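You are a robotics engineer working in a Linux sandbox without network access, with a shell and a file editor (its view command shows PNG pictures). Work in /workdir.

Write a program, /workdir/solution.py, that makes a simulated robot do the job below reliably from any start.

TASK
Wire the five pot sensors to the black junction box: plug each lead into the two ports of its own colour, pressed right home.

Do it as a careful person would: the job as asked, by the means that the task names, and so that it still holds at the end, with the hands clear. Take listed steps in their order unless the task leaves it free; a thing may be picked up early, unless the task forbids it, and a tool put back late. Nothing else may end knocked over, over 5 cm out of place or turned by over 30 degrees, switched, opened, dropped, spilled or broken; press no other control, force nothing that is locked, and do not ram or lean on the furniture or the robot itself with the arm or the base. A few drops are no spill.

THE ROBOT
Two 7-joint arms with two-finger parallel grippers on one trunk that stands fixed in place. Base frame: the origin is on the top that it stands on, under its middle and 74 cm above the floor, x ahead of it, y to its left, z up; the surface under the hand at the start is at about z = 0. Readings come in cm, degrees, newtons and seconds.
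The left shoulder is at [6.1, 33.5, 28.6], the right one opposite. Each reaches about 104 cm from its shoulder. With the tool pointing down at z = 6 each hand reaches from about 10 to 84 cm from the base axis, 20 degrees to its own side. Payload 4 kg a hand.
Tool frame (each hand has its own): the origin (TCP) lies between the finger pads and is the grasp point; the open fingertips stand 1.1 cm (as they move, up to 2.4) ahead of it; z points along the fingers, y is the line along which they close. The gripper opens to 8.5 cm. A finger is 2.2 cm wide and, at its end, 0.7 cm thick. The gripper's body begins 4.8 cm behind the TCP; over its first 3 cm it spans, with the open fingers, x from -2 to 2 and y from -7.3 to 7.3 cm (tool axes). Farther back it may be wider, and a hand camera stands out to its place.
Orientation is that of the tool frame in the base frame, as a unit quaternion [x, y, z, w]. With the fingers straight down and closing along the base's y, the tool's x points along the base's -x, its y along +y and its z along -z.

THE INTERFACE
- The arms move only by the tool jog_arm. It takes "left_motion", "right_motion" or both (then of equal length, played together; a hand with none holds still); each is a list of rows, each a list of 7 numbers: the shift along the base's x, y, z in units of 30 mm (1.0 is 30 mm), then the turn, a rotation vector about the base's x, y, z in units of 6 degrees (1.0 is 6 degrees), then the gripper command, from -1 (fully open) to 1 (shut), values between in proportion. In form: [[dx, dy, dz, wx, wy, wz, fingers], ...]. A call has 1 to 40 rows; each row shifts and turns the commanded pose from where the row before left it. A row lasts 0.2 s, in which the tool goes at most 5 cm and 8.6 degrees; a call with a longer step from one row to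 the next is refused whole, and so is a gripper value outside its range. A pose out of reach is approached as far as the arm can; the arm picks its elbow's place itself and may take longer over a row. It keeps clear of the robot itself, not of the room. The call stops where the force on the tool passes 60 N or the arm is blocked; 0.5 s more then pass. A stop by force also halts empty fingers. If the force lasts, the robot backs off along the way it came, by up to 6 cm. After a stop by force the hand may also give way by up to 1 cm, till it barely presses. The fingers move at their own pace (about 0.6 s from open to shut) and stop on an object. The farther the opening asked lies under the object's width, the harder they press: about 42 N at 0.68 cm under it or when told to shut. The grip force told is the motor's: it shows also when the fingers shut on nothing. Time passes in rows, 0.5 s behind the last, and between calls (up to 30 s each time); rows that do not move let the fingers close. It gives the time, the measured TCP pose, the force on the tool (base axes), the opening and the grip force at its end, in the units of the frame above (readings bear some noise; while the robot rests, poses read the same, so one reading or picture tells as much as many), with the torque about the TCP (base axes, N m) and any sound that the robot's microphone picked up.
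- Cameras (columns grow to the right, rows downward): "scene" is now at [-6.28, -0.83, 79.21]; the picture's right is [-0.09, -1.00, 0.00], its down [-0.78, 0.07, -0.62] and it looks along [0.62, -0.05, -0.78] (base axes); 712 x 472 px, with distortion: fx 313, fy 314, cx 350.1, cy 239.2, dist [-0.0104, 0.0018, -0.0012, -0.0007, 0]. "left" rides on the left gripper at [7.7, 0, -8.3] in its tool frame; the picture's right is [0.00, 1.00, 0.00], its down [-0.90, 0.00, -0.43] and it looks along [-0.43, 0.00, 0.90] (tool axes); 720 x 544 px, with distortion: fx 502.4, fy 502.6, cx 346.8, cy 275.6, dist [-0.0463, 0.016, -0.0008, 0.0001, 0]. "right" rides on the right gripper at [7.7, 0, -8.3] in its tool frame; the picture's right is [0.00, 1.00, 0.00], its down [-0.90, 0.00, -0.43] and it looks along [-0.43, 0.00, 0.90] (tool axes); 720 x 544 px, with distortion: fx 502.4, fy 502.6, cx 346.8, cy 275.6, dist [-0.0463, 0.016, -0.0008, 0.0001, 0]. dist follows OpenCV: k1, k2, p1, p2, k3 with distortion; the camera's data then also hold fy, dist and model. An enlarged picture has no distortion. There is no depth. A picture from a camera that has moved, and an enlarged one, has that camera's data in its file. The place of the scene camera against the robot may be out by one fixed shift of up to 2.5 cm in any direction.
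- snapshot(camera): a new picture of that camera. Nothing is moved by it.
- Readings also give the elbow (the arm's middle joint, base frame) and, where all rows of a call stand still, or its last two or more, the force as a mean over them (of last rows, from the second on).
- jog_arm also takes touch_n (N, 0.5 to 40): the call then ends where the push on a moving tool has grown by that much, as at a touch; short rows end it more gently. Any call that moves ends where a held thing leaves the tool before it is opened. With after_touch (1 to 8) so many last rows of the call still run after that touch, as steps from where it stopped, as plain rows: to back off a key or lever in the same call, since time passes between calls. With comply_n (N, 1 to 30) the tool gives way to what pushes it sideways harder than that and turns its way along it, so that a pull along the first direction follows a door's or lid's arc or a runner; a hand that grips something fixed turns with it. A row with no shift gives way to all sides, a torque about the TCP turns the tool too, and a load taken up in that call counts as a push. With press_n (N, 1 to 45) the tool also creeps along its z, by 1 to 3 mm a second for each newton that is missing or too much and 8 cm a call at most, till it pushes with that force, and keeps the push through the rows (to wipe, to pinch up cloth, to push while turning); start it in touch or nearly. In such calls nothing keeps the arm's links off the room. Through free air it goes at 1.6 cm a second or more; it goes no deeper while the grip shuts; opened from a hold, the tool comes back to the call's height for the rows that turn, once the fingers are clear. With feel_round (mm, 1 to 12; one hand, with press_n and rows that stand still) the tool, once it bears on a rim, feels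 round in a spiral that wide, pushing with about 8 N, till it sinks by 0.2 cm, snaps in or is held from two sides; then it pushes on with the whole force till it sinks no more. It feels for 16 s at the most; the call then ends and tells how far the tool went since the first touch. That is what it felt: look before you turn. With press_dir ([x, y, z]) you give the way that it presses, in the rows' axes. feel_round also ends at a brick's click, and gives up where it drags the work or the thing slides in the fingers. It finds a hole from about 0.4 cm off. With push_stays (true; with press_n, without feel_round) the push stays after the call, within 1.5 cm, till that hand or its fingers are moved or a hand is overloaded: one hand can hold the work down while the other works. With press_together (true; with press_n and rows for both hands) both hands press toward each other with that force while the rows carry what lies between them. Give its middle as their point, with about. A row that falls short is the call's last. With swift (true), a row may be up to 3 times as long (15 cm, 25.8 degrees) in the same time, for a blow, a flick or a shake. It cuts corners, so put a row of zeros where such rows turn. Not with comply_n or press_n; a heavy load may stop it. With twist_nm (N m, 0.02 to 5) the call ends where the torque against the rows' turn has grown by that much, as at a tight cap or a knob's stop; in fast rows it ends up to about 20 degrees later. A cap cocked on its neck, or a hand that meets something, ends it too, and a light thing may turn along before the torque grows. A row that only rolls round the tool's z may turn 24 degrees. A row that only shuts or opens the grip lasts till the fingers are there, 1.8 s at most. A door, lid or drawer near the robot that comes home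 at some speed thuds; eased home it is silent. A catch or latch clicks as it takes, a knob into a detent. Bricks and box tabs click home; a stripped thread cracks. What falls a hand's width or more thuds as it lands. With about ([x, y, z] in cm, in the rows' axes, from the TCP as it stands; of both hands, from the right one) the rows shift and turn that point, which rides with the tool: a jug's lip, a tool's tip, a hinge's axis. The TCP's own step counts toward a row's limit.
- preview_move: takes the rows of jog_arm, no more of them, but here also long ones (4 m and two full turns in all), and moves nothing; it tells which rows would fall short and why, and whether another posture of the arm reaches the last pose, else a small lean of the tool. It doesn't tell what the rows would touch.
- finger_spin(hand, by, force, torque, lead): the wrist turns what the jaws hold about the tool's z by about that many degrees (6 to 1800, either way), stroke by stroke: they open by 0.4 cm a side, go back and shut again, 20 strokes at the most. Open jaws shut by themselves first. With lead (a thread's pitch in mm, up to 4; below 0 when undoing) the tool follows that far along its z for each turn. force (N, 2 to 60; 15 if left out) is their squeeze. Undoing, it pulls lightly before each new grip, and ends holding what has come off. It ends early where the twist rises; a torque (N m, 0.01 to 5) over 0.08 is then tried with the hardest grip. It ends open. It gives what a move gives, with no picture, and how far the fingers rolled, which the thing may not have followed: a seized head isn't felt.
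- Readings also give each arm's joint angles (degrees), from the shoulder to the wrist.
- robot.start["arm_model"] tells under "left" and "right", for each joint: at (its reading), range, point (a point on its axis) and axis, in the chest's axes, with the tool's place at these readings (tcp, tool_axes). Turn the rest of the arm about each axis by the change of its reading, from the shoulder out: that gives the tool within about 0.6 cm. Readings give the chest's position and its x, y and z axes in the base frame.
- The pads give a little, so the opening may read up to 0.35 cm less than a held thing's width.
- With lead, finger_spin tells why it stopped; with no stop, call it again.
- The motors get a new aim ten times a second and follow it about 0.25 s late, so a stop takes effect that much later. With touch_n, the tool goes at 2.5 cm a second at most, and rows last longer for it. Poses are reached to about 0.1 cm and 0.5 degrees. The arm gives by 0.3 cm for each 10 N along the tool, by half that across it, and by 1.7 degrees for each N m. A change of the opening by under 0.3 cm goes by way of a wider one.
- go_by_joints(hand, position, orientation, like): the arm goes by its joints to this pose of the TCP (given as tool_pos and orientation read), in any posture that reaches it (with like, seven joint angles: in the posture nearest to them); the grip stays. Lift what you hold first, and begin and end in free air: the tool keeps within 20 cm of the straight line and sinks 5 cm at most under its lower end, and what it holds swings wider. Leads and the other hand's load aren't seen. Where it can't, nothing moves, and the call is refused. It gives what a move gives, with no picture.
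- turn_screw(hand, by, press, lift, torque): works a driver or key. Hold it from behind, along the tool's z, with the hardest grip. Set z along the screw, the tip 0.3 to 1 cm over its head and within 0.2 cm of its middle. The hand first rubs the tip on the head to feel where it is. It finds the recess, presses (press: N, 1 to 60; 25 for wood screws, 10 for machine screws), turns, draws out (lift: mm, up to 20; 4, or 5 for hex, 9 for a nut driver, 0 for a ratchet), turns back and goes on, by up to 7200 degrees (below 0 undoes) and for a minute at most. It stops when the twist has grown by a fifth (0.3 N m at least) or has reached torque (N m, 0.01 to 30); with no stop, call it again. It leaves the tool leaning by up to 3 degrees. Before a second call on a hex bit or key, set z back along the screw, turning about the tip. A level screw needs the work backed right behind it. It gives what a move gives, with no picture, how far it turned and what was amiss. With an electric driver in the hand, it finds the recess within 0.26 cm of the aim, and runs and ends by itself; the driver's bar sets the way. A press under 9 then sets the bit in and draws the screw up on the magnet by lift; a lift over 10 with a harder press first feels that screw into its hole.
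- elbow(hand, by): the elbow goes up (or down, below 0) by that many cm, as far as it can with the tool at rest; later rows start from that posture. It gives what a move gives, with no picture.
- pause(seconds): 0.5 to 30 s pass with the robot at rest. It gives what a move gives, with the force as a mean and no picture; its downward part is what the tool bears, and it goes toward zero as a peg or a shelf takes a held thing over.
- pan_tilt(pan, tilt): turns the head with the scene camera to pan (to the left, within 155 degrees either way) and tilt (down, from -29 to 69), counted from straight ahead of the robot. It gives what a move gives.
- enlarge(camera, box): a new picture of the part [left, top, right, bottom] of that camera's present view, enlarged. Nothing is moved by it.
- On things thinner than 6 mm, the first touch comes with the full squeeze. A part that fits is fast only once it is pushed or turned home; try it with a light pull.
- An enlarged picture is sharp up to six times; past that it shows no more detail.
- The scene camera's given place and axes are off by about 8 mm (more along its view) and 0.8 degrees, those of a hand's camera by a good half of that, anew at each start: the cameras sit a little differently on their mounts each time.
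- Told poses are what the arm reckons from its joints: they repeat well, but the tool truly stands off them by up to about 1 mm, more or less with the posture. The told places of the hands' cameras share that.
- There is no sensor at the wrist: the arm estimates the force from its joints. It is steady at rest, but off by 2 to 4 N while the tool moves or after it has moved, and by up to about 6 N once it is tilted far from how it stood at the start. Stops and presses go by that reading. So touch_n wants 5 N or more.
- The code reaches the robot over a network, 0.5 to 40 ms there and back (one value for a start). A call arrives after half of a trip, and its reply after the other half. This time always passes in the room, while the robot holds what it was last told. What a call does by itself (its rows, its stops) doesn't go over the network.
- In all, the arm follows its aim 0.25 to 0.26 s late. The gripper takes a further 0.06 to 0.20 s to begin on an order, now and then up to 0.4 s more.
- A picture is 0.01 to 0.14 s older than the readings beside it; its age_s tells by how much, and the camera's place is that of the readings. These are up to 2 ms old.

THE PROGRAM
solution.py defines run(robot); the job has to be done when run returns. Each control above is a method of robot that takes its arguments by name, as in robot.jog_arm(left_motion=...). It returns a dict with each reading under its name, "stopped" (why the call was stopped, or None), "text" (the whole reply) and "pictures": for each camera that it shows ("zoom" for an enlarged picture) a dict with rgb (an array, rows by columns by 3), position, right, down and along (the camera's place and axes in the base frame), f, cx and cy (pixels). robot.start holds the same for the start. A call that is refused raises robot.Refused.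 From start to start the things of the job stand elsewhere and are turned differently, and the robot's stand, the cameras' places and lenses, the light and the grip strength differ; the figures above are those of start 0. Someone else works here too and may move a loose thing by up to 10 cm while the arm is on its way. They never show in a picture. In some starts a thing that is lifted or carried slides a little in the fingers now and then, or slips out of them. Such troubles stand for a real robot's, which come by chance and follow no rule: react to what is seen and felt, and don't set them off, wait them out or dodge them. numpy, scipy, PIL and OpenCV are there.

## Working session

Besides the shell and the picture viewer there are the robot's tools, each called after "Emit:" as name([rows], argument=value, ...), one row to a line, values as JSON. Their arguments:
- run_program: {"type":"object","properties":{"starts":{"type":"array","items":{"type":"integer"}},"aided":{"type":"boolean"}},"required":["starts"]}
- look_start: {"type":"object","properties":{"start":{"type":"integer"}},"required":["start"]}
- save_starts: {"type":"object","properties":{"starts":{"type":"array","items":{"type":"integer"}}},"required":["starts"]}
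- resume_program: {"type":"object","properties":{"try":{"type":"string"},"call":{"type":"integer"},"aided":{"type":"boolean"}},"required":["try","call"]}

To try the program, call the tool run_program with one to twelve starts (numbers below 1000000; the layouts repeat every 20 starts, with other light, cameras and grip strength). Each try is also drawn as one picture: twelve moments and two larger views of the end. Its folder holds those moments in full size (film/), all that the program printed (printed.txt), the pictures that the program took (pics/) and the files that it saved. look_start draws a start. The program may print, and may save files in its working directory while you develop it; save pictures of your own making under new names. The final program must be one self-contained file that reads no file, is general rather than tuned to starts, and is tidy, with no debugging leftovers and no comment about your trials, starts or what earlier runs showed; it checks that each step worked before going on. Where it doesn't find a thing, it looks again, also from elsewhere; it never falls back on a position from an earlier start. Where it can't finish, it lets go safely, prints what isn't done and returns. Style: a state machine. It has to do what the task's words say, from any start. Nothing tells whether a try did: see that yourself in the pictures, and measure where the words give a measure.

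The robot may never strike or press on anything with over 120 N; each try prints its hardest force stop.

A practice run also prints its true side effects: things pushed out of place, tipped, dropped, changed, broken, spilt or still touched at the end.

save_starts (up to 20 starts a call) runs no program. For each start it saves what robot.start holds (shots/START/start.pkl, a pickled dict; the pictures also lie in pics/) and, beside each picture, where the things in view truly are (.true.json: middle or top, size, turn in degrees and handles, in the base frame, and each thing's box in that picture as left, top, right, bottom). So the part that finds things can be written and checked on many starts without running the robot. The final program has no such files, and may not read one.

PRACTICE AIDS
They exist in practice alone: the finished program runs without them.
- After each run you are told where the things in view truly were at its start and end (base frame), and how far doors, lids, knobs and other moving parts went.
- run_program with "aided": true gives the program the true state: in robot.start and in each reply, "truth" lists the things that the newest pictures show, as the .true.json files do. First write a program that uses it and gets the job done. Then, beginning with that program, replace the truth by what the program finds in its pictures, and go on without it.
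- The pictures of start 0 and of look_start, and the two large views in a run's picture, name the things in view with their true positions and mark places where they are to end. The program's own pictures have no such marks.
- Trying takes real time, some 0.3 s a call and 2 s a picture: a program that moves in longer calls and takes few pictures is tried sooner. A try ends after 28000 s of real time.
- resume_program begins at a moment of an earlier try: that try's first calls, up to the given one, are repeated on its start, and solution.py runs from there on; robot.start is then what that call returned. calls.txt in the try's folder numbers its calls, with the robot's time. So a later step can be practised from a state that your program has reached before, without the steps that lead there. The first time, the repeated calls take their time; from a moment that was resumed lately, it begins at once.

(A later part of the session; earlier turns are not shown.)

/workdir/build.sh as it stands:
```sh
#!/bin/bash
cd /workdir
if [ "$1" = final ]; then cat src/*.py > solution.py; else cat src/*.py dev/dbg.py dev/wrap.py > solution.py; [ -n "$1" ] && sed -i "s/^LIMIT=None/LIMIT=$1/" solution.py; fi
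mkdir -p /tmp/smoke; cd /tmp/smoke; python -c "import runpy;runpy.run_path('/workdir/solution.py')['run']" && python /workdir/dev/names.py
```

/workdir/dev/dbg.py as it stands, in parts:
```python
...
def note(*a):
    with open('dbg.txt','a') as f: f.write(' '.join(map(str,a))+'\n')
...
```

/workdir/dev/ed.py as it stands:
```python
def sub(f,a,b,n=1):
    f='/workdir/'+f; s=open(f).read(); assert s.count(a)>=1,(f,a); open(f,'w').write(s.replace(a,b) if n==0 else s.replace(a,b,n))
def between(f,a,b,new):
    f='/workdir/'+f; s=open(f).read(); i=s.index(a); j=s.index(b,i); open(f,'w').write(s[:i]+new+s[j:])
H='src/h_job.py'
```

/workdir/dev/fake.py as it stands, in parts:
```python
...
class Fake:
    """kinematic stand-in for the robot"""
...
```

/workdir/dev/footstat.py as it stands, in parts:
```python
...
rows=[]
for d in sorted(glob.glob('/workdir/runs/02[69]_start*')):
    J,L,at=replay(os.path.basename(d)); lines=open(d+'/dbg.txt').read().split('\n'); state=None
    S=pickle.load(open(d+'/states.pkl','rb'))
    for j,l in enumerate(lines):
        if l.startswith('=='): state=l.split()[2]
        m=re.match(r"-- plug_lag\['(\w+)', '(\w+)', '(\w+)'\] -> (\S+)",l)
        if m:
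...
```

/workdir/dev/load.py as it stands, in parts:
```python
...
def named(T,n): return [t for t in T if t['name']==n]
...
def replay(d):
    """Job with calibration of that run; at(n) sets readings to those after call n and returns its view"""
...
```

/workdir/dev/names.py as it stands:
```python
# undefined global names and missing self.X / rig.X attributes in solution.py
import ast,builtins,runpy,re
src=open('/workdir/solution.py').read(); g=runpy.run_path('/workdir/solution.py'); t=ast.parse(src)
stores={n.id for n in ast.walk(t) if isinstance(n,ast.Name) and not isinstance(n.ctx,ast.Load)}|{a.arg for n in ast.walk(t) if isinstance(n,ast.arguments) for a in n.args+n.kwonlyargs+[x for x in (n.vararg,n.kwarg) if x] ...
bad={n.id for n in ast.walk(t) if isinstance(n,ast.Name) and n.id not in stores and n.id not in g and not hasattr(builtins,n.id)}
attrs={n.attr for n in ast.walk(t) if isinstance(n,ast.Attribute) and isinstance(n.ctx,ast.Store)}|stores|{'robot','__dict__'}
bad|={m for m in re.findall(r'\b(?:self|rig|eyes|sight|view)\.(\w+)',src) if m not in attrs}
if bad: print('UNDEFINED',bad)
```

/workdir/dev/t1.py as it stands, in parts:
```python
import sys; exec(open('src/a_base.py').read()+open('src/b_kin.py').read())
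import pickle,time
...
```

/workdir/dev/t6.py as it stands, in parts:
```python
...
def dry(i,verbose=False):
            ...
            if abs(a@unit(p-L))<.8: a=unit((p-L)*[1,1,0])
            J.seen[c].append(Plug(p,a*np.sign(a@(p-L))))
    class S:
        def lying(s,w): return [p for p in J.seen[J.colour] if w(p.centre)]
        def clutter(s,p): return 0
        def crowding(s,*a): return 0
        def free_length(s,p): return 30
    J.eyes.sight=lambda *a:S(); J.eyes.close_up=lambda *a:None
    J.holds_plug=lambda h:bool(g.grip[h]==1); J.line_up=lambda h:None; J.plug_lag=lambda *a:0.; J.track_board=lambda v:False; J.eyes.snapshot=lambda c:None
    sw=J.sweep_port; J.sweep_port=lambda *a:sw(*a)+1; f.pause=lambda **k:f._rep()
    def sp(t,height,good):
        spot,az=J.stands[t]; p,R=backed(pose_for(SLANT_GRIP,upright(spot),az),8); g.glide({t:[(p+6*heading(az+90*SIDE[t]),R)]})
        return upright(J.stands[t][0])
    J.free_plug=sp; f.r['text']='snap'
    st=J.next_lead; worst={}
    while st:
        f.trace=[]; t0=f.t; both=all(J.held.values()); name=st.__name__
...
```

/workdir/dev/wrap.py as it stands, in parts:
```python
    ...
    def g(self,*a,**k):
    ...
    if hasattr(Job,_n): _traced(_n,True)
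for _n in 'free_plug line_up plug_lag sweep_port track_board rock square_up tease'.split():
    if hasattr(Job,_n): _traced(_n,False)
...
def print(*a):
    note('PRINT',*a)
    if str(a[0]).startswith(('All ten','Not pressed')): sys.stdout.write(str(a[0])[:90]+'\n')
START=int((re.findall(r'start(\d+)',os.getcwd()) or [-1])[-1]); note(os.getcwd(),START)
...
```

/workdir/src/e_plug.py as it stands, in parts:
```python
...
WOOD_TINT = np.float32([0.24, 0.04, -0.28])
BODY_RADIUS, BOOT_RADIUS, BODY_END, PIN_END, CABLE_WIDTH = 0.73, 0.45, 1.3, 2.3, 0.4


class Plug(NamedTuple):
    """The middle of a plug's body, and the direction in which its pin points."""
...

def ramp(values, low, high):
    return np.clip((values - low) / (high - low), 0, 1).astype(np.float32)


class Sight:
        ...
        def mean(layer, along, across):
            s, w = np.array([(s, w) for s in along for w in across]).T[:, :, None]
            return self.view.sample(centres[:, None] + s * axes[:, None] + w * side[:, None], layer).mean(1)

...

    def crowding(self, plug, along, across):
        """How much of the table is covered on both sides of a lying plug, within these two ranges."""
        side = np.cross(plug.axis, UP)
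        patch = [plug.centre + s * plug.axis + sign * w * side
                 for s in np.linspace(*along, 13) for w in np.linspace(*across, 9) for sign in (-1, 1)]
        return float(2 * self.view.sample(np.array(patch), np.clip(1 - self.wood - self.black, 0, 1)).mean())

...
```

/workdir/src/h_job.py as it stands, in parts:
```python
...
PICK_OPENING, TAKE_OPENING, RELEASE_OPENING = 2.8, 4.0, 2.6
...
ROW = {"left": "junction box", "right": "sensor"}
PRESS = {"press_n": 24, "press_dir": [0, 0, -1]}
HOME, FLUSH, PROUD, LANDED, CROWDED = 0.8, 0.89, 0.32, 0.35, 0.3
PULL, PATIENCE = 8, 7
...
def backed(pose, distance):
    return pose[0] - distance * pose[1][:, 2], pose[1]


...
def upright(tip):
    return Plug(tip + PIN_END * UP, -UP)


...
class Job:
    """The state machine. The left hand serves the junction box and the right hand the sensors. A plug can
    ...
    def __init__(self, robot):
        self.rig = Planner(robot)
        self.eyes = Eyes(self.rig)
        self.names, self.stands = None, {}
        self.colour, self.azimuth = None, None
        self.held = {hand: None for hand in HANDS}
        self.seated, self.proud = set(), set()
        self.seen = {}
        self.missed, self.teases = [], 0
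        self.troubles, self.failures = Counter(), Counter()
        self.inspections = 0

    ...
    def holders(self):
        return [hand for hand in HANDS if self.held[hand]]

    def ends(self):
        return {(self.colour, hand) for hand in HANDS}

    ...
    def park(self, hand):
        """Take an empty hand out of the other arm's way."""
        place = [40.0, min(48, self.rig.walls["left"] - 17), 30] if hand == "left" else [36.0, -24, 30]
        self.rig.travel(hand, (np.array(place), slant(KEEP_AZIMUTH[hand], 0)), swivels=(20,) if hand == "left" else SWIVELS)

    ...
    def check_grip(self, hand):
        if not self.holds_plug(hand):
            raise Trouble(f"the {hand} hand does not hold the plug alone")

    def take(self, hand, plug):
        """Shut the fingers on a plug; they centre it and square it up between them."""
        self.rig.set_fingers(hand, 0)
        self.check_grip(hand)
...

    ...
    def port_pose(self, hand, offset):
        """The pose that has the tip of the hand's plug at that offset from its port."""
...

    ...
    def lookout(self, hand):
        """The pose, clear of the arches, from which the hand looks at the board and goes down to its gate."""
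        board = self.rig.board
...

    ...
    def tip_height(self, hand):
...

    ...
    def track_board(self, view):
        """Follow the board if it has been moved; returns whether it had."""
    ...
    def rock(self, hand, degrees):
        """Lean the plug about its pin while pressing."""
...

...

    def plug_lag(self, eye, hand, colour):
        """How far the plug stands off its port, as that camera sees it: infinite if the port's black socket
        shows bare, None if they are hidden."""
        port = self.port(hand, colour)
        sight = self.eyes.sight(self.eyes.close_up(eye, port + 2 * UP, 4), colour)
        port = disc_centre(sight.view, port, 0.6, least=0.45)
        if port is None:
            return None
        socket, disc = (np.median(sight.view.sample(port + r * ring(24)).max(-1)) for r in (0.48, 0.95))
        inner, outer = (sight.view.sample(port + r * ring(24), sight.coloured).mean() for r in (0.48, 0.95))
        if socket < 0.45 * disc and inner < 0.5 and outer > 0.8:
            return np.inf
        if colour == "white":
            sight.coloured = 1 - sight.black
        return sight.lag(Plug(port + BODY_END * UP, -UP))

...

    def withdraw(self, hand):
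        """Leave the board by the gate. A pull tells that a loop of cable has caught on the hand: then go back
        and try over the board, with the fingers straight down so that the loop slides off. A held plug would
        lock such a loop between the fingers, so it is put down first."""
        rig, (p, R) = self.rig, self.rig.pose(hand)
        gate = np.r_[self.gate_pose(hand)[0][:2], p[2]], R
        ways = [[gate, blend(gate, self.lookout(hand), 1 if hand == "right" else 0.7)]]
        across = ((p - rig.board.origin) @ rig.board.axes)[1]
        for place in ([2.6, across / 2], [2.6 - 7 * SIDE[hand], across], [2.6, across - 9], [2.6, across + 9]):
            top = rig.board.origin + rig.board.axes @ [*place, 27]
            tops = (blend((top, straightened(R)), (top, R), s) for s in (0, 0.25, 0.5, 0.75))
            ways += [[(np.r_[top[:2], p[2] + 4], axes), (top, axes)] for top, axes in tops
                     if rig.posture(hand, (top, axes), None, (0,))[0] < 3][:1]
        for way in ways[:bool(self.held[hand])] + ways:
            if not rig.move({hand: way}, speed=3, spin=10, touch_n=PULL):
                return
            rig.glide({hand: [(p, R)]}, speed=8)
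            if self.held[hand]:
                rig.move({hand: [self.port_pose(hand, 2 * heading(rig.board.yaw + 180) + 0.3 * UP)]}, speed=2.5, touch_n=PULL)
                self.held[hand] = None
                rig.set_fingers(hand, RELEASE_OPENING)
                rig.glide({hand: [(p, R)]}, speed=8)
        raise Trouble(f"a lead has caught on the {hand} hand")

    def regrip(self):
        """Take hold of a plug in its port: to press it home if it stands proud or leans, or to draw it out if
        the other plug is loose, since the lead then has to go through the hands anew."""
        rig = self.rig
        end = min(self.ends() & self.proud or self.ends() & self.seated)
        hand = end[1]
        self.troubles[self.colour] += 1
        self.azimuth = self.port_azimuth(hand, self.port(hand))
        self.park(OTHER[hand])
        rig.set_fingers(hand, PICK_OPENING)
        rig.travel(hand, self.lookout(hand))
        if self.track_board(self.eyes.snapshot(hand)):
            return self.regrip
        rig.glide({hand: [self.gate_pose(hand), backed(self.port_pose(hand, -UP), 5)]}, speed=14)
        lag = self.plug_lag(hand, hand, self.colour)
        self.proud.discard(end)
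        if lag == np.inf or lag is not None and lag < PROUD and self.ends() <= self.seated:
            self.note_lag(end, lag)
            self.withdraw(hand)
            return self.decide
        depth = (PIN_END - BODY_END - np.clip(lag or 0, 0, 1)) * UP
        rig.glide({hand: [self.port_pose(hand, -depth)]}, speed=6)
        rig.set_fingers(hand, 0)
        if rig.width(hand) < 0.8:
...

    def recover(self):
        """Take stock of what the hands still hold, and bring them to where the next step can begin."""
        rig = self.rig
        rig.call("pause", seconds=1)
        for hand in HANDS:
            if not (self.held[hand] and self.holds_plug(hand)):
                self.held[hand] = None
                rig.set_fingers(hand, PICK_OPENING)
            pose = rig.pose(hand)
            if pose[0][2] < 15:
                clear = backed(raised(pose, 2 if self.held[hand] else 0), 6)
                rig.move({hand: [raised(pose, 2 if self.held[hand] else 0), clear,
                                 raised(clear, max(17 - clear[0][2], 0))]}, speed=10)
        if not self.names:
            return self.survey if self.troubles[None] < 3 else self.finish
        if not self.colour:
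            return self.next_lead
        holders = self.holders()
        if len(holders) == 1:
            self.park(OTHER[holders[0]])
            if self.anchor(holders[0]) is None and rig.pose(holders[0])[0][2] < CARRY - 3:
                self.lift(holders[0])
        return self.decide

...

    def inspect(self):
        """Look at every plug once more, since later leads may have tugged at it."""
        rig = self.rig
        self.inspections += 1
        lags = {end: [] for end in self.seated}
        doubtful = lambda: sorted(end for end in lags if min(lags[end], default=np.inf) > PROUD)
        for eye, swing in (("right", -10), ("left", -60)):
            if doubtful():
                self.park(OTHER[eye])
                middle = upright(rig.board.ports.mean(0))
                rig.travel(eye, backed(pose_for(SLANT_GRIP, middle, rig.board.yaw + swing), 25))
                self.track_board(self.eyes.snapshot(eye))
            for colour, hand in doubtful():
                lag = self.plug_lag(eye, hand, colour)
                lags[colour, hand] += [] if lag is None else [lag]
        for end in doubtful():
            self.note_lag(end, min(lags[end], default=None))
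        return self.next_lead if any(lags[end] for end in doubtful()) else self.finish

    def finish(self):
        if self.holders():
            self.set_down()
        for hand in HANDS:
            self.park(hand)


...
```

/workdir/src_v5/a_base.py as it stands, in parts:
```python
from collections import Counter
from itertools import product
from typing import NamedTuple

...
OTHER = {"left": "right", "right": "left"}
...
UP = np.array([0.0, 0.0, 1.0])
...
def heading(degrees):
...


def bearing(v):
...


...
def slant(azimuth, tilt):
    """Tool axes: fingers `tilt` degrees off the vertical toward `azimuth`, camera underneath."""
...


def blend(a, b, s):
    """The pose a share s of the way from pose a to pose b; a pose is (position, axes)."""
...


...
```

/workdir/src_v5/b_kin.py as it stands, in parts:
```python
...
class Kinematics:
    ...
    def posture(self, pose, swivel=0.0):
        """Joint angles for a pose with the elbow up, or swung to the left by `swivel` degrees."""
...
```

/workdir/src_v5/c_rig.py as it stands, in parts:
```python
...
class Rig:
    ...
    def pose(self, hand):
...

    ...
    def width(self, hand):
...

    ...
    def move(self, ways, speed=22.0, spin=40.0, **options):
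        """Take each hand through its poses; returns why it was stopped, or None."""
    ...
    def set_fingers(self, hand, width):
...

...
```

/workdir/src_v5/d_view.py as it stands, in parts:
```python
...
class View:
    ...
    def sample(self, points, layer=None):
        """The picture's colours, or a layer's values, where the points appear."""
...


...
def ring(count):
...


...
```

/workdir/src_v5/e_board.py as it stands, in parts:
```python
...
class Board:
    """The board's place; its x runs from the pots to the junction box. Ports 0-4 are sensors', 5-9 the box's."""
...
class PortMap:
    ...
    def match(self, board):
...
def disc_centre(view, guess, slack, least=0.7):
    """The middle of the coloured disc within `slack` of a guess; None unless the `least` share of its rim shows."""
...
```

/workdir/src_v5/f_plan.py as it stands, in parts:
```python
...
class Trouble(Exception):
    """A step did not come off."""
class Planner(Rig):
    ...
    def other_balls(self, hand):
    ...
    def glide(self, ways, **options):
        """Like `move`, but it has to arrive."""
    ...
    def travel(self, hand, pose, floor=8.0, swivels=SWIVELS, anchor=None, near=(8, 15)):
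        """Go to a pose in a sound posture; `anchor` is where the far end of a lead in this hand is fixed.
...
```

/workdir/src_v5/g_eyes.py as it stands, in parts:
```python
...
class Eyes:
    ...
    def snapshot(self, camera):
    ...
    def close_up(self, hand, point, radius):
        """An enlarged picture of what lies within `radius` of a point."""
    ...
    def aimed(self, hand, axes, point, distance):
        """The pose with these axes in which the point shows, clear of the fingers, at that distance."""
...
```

```bash
cd /workdir && rm -rf src_v6 && cp -r src src_v6 && cat > /tmp/e1.py <<'EOF'
import sys; sys.path.insert(0,'/workdir/dev')
from ed import *
sub('src/a_base.py','from collections import Counter\n','from collections import Counter\nfrom enum import IntEnum\n')
sub('src/e_plug.py','''def ramp(values, low, high):''','''class Seat(IntEnum):
    """How a picture shows a plug in its port. Where two pictures differ, the lower value counts."""
    HOME, PROUD, OUT, HIDDEN = range(4)


def ramp(values, low, high):''')
sub('src/e_plug.py','''BODY_RADIUS, BOOT_RADIUS, BODY_END, PIN_END, CABLE_WIDTH = 0.73, 0.45, 1.3, 2.3, 0.4
''','''BODY_RADIUS, BOOT_RADIUS, BODY_END, PIN_END, CABLE_WIDTH = 0.73, 0.45, 1.3, 2.3, 0.4
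PLAIN_LAG = 0.32
''')
sub('src/e_plug.py','''    def crowding(self, plug, along, across):''','''    def seat(self, port):
        """How the plug sits in that port, and its lag. The port's black socket shows bare if the plug is out,
        and as a sliver under its foot if it is not quite home."""
        socket, disc = (np.median(self.view.sample(port + r * ring(24)).max(-1)) for r in (0.48, 0.95))
        inner, outer = (self.view.sample(port + r * ring(24), self.coloured).mean() for r in (0.48, 0.95))
        if socket < 0.45 * disc and inner < 0.5 and outer > 0.8:
            return Seat.OUT, 0.0
        radii, azimuth = np.arange(-0.1, 1.2, 0.02), bearing(self.view.position - port)
        spokes = port + radii[:, None, None] * [heading(azimuth + angle) for angle in range(-30, 31, 10)]
        bright = self.view.sample(spokes, self.rgb).max(-1)
        around = np.minimum(np.median(bright[radii < 0.1], 0), np.median(bright[radii > 0.85], 0))
        sliver = np.sort(bright[(radii > 0.15) & (radii < 0.62)].min(0) / around)[2] < 0.3
        foot = spokes[(radii > 0.3) & (radii < 0.9)]
        shown = self.view.sample(foot, self.coloured).mean() > 0.3
        if self.colour == "white":
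            self.coloured = 1 - self.black
        lag = self.lag(Plug(port + BODY_END * UP, -UP)) or 0.0
        if sliver or lag > PLAIN_LAG:
            return Seat.PROUD, lag
        return Seat.HOME if shown and self.view.sample(foot, self.coloured).mean() > 0.7 else Seat.HIDDEN, lag

    def crowding(self, plug, along, across):''')
sub(H,'HOME, FLUSH, PROUD, LANDED, CROWDED = 0.8, 0.89, 0.32, 0.35, 0.3','HOME, FLUSH, LANDED, CROWDED = 0.8, 0.89, 0.35, 0.3')
sub(H,'self.troubles, self.failures = Counter(), Counter()','self.troubles, self.failures, self.presses = Counter(), Counter(), Counter()')
between(H,'    def plug_lag(self','    def withdraw(self','''    def seat(self, eye, colour, hand):
        """How a plug sits in its port as that camera sees it, and its lag. A mere sliver that has outlasted
        two more presses is a shadow."""
        port = self.port(hand, colour)
        sight = self.eyes.sight(self.eyes.close_up(eye, port + 2 * UP, 4), colour)
        port = disc_centre(sight.view, port, 0.6, least=0.45)
        seat, lag = (Seat.HIDDEN, 0.0) if port is None else sight.seat(port)
        return Seat.HOME if seat == Seat.PROUD and lag < PLAIN_LAG and self.presses[colour, hand] >= 2 else seat, lag

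    def note_seat(self, end, seat):
        if seat == Seat.OUT:
            self.seated.discard(end)
        elif seat == Seat.PROUD:
            self.proud.add(end)

    def back_off(self, hand):
        """Draw the open fingers off a plug. Returns whether a loop of cable held the hand back; it has then
        left the plug upward."""
        p, R = self.rig.pose(hand)
        caught = self.rig.move({hand: [backed((p, R), 5)]}, speed=2.5, touch_n=PULL)
        if caught:
            self.rig.move({hand: [(p + 2 * heading(self.azimuth) + 4 * UP, R)]}, speed=2.5, touch_n=PULL)
        return bool(caught)

    def take_from_port(self, hand, lag):
        """Shut the fingers on the plug in the hand's port; returns whether there was one."""
        rig = self.rig
        depth = (PIN_END - BODY_END - np.clip(lag, 0, 1)) * UP
        rig.glide({hand: [self.port_pose(hand, -depth)]}, speed=6)
        rig.set_fingers(hand, 0)
        if rig.width(hand) > 0.8:
            self.take(hand, upright(self.port(hand) - depth))
        else:
            rig.set_fingers(hand, PICK_OPENING)
            self.back_off(hand)
        self.seated.discard((self.colour, hand))
        return bool(self.held[hand])

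    def press_again(self, hand, lag):
        """Rock the plug home. One that seemed to stand high and yet does not sink leans away from the camera."""
        self.presses[self.colour, hand] += 1
        height = self.tip_height(hand)
        for lean in (0, 5, -10, 5):
            self.rock(hand, lean)
        if lag > PLAIN_LAG and height - self.tip_height(hand) < 0.12:
            self.rock(hand, -min(20 * lag, 9))
        return self.let_go

    def let_go(self):
        hand = self.holders()[0]
        end = self.colour, hand
        self.check_grip(hand)
        self.held[hand] = None
        self.seated.add(end)
        self.failures.clear()
        self.rig.set_fingers(hand, RELEASE_OPENING)
        caught = self.back_off(hand)
        seat, lag = self.seat(hand, *end)
        if seat == Seat.PROUD and not caught and self.presses[end] < 2 and self.take_from_port(hand, lag):
            return self.press_again(hand, lag)
        self.note_seat(end, seat)
        self.withdraw(hand, caught)
        if end not in self.seated:
            raise Trouble(f"the plug has not stayed in the {ROW[hand]} port")
        if hand == "left":
            self.park(hand)
        return self.decide

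''')
sub(H,'def withdraw(self, hand):','def withdraw(self, hand, caught=False):')
sub(H,'''        ways = [[gate, blend(gate, self.lookout(hand), 1 if hand == "right" else 0.7)]]
''','''        ways = [] if caught else [[gate, blend(gate, self.lookout(hand), 1 if hand == "right" else 0.7)]]
''')
between(H,'''        lag = self.plug_lag(hand, hand, self.colour)
        self.proud.discard(end)''','    def recover(self):','''        seat, lag = self.seat(hand, *end)
        self.proud.discard(end)
        if seat == Seat.OUT or seat == Seat.HOME and wired:
            self.note_seat(end, seat)
        elif self.take_from_port(hand, lag):
            if wired:
                return self.press_again(hand, lag)
            rig.glide({hand: [self.port_pose(hand, 2 * UP)]}, speed=3)
            rig.glide({hand: [backed(rig.pose(hand), 4)]})
        self.withdraw(hand)
        return self.recover if self.held[hand] else self.decide

''')
sub(H,'''        hand = end[1]
        self.troubles[self.colour] += 1
''','''        hand, wired = end[1], self.ends() <= self.seated
        self.troubles[self.colour] += 1
''')
between(H,'    def inspect(self):','    def finish(self):','''    def inspect(self):
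        """Look under every plug's foot once more, since later leads may have tugged at it."""
        rig = self.rig
        self.inspections += 1
        seats = dict.fromkeys(sorted(self.seated), Seat.HIDDEN)
        for eye, swings in (("right", (-10, -22, 2)), ("left", (-45, -57, -33))):
            doubtful = [end for end in seats if seats[end] != Seat.HOME]
            if doubtful:
                self.park(OTHER[eye])
                poses = [self.eyes.aimed(eye, slant(rig.board.yaw + swing, 39), rig.board.ports.mean(0), 38) for swing in swings]
                rig.travel(eye, min(poses, key=lambda pose: rig.posture(eye, pose, rig.other_balls(eye))[0]))
                self.track_board(self.eyes.snapshot(eye))
            for end in doubtful:
                seats[end] = min(seats[end], self.seat(eye, *end)[0])
        for end, seat in seats.items():
            self.note_seat(end, seat)
        return self.next_lead if {Seat.PROUD, Seat.OUT} & set(seats.values()) else self.finish

''')
sub('dev/wrap.py',"free_plug line_up plug_lag sweep_port","free_plug line_up seat back_off take_from_port sweep_port")
sub('dev/t6.py',"J.plug_lag=lambda *a:0.","J.seat=lambda *a:(Seat.HIDDEN,0.)")
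EOF
python /tmp/e1.py && ./build.sh && cat > dev/t9.py <<'EOF'
# inspection pose costs
from fake import *
import load
for i in range(20):
    f=Fake(i,False); J=Job(f); g=J.rig; T=f.T
    b=named(T,'sensor bar')[0]; g.board=Board(*b['centre'][:2],b['yaw']-90)
    edge=-48.2-5*[k for k,l in enumerate(((2,8,14,18,19),(4,5,7,10),(0,3,9,15,17),(6,13),(1,11,12,16))) if i in l][0]
    g.walls=dict(right=edge-1,left=edge+124.5)
    out=[]
    for eye,sw in (('right',(-34,-22,-10,2,14,26)),('left',(-69,-57,-45,-33,-21))):
        out.append(eye+' '+' '.join('%4.1f'%g.posture(eye,J.eyes.aimed(eye,slant(g.board.yaw+s,39),g.board.ports.mean(0),38))[0] for s in sw))
    print(i,g.board.origin[:2].round(),round(g.board.yaw),*out)
EOF
cd dev && python t9.py
```

```text
0 [54.  4.] 5 right  0.0  0.0  0.0  0.0  2.1  5.1 left  0.0  2.0  8.7  7.3  4.8
1 [50. -5.] -18 right  0.0  0.0  0.0  0.0  0.0  3.8 left  0.0  0.0  0.7  5.3  6.8
2 [53. 17.] 15 right  0.9  0.9  0.0  0.0  1.0  2.0 left  0.0  3.8  inf  inf  inf
3 [53.  5.] -8 right  1.3  0.0  0.0  0.0  0.0  1.7 left  0.0  0.0  2.5 10.9  inf
4 [52. 13.] 1 right  1.9  0.8  0.2  0.0  0.0  1.0 left  0.0  0.3  4.4  inf  inf
5 [50. 10.] 9 right  1.0  1.0  1.0  0.0  0.9  4.4 left  0.6  4.6  inf  inf  inf
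6 [53. -1.] 5 right  0.0  0.0  0.0  0.5  4.4  6.9 left  0.0  3.2  7.6  6.4  3.2
7 [53. 10.] 7 right  0.0  0.0  0.0  0.0  0.6  3.4 left  0.0  2.7  inf  inf  inf
8 [50. 14.] 23 right  1.0  1.0  0.1  0.5  2.8  4.4 left  4.3  inf  inf  inf  4.7
9 [50.  2.] -16 right  3.7  0.0  0.0  0.7  0.6  0.8 left  0.0  0.0  1.6  5.8  inf
10 [51. 11.] 8 right  0.6  0.9  0.8  0.0  0.1  3.5 left  0.0  3.6  inf  inf  inf
11 [50. -3.] -24 right  4.0  0.0  0.0  0.0  0.0  0.8 left  0.0  0.0  0.0  2.8 11.3
12 [50. -3.] -4 right  0.0  0.0  0.3  0.6  3.4  inf left  0.0  1.8  6.3  7.3  4.9
13 [53.  0.] -13 right  0.8  0.0  0.0  0.0  0.0  2.1 left  0.0  0.0  1.0  5.6  7.7
14 [50. 13.] 13 right  1.0  1.0  1.0  0.0  1.0  3.6 left  1.3  5.3  inf  inf  inf
15 [55.  4.] 1 right  0.0  0.0  0.0  0.0  0.6  4.6 left  0.0  0.5  5.4  8.0  5.3
16 [51. -4.] -2 right  0.0  0.0  0.0  0.0  3.9  inf left  0.0  1.6  5.9  6.5  3.9
17 [50.  3.] -2 right  0.0  0.0  0.8  0.5  0.7  4.5 left  0.0  2.0 11.2  inf  inf
18 [52. 14.] 21 right  1.0  1.0  0.0  0.0  2.1  4.0 left  3.1  inf  inf  inf  5.9
19 [51. 17.] 23 right  1.0  1.0  0.1  0.0  1.9  3.0 left  3.3  inf  inf  inf  inf
```

```bash
cd /workdir && cat > /tmp/e2.py <<'EOF'
import sys; sys.path.insert(0,'/workdir/dev')
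from ed import *
sub(H,'(("right", (-10, -22, 2)), ("left", (-45, -57, -33)))','(("right", (-2, -10)), ("right", (-34, -28)), ("left", (-57, -69)))')
between(H,'    def note_seat(self','    def back_off(self','''    def note_seat(self, end, seat):
        if seat == Seat.PROUD:
            self.proud.add(end)
        elif seat != Seat.HIDDEN:
            self.proud.discard(end)
        if seat == Seat.OUT:
            self.seated.discard(end)

''')
sub(H,'''        self.seated.discard((self.colour, hand))
        return bool(self.held[hand])''','''        self.note_seat((self.colour, hand), Seat.OUT)
        return bool(self.held[hand])''')
sub(H,'''        if seat == Seat.PROUD and not caught and self.presses[end] < 2 and self.take_from_port(hand, lag):
            return self.press_again(hand, lag)
        self.note_seat(end, seat)
''','''        self.note_seat(end, seat)
        if seat == Seat.PROUD and not caught and self.presses[end] < 2 and self.take_from_port(hand, lag):
            return self.press_again(hand, lag)
''')
sub(H,'''        self.proud.discard(end)
        if seat == Seat.OUT or seat == Seat.HOME and wired:
            self.note_seat(end, seat)
        elif self.take_from_port(hand, lag):
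''','''        self.note_seat(end, seat)
        if end in (self.proud if wired else self.seated) and self.take_from_port(hand, lag):
''')
open('/workdir/dev/wrap.py','a').write('''
# ---- forced re-presses: start -> [(colour, hand, inspections)]
FORCE={}
_seat=Job.seat
def seat(self,eye,colour,hand):
    r=_seat(self,eye,colour,hand)
    if (colour,hand,self.inspections) in FORCE.get(START,()) and not self.presses[colour,hand]:
        note(f"-- FORCED {colour} {hand}"); return Seat.PROUD,0.2
    return r
Job.seat=seat
''')
EOF
python /tmp/e2.py && ./build.sh && cat > dev/seatstat.py <<'EOF'
import sys,re; sys.path.insert(0,'/workdir/dev')
from load import *
from multiprocessing import Pool
def one(d):
    out=[]
    J,L,at=replay(os.path.basename(d)); lines=open(d+'/dbg.txt').read().split('\n'); state=None
    S=pickle.load(open(d+'/states.pkl','rb'))
    for j,l in enumerate(lines):
        if l.startswith('=='): state=l.split()[2]
        m=re.match(r"-- plug_lag\['(\w+)', '(\w+)', '(\w+)'\] -> (\S+)",l)
        if m:
            n=int(lines[j-1].split()[0][1:]); v=at(n)
            blob=[b for k,_,b in S if k<n][-1]; J.rig.board=Board(*pickle.loads(blob)['rig']['board'][1:])
            eye,hand,col=m.groups()[:3]; J.eyes.close_up=lambda *a:v
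            s,lag=J.seat(eye,col,hand); out.append((d[-3:],n,state,col,hand,s.name,round(lag,2),m[4]))
    return out
R=sum(Pool(2).map(one,sorted(glob.glob('/workdir/runs/02[69]_start*'))),[])
print(Counter((r[2],r[5]) for r in R))
print([r for r in R if r[5] in('PROUD','OUT')])
EOF
cd dev && time python seatstat.py && time python t6.py
```

```text
Counter({('inspect', 'HOME'): 278, ('let_go', 'HOME'): 195, ('inspect', 'HIDDEN'): 36, ('let_go', 'HIDDEN'): 23, ('regrip', 'HOME'): 7, ('let_go', 'PROUD'): 4, ('regrip', 'HIDDEN'): 2, ('regrip', 'PROUD'): 1, ('inspect', 'PROUD'): 1})
[('214', 179, 'let_go', 'red', 'right', 'PROUD', 0.18, '0.18'), ('214', 340, 'let_go', 'yellow', 'right', 'PROUD', 0.2, '0.20'), ('215', 179, 'let_go', 'red', 'right', 'PROUD', 0.32, '0.32'), ('215', 187, 'regrip', 'red', 'right', 'PROUD', 0.26, '0.26'), ('243', 423, 'inspect', 'yellow', 'left', 'PROUD', 0.12, '0.12'), ('256', 385, 'let_go', 'blue', 'left', 'PROUD', 0.18, '0.18')]
1 t=57/790 dev 1.2 [([31.0, 6.0], -120), ([31.0, 16.0], 40)] 
3 t=55/784 dev 1.2 [([31.0, 6.0], -120), ([31.0, 16.0], 40)] 
5 t=61/791 dev 1.2 [([31.0, -2.0], -105), ([31.0, 16.0], 40)] 
7 t=60/785 dev 1.2 [([31.0, 6.0], -120), ([31.0, 16.0], 40)] 
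9 t=57/784 dev 1.2 [([31.0, 6.0], -120), ([31.0, 16.0], 40)] 
11 t=57/787 dev 1.2 [([31.0, 6.0], -120), ([31.0, 16.0], 40)] 
13 t=63/793 dev 1.2 [([31.0, 6.0], -120), ([31.0, 16.0], 40)] 
14 t=65/801 dev 1.2 [([31.0, -2.0], -105), ([31.0, 16.0], 40)] 
17 t=67/794 dev 1.2 [([31.0, 6.0], -120), ([31.0, 16.0], 40)] 
19 t=66/795 dev 1.2 [([28.0, 6.0], -120), ([31.0, 16.0], 40)] 
0 t=55/784 dev 1.2 [([31.0, 6.0], -120), ([31.0, 16.0], 40)] 
2 t=63/790 dev 1.2 [([31.0, 6.0], -120), ([31.0, 16.0], 40)] 
4 t=61/787 dev 1.2 [([31.0, 6.0], -120), ([31.0, 16.0], 40)] 
6 t=54/785 dev 1.2 [([31.0, 6.0], -120), ([31.0, 16.0], 40)] 
8 t=66/805 dev 1.3 [([31.0, -2.0], -105), ([28.0, 16.0], 50)] 
10 t=61/787 dev 1.2 [([28.0, 6.0], -120), ([31.0, 16.0], 40)] 
12 t=58/789 dev 1.2 [([31.0, 6.0], -120), ([31.0, 16.0], 40)] 
15 t=55/783 dev 1.2 [([31.0, 6.0], -120), ([31.0, 16.0], 40)] 
16 t=65/798 dev 1.2 [([31.0, 6.0], -120), ([31.0, 16.0], 40)] 
18 t=64/801 dev 1.2 [([28.0, 2.0], -120), ([31.0, 16.0], 40)] 
real	0m57.758s
user	1m35.875s
sys	0m9.603s

real	1m49.315s
user	3m26.925s
sys	0m0.291s
```

```bash
cd /workdir && python - <<'EOF'
import sys; sys.path.insert(0,'/workdir/dev')
from ed import *
sub('dev/wrap.py','FORCE={}','''FORCE={260:[('green','left',1),('red','right',1)],261:[('red','left',1),('white','right',1),('green','left',0)],262:[('white','left',1),('yellow','right',1),('blue','left',0)],
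264:[('yellow','left',1),('green','right',1),('red','right',0)],265:[('blue','left',1),('blue','right',1),('white','left',0)],266:[('green','left',1),('white','left',1),('blue','right',0)],
269:[('red','left',1),('yellow','left',1),('yellow','right',0)],299:[('yellow','left',1),('yellow','right',1)]}''')
EOF
./build.sh; grep -n "^CAP\|^LIMIT\|^FAULTS\|^RESUME" solution.py
```

```text
1831:LIMIT=None
1832:RESUME=None
1833:CAP=1500
1871:FAULTS={}
```

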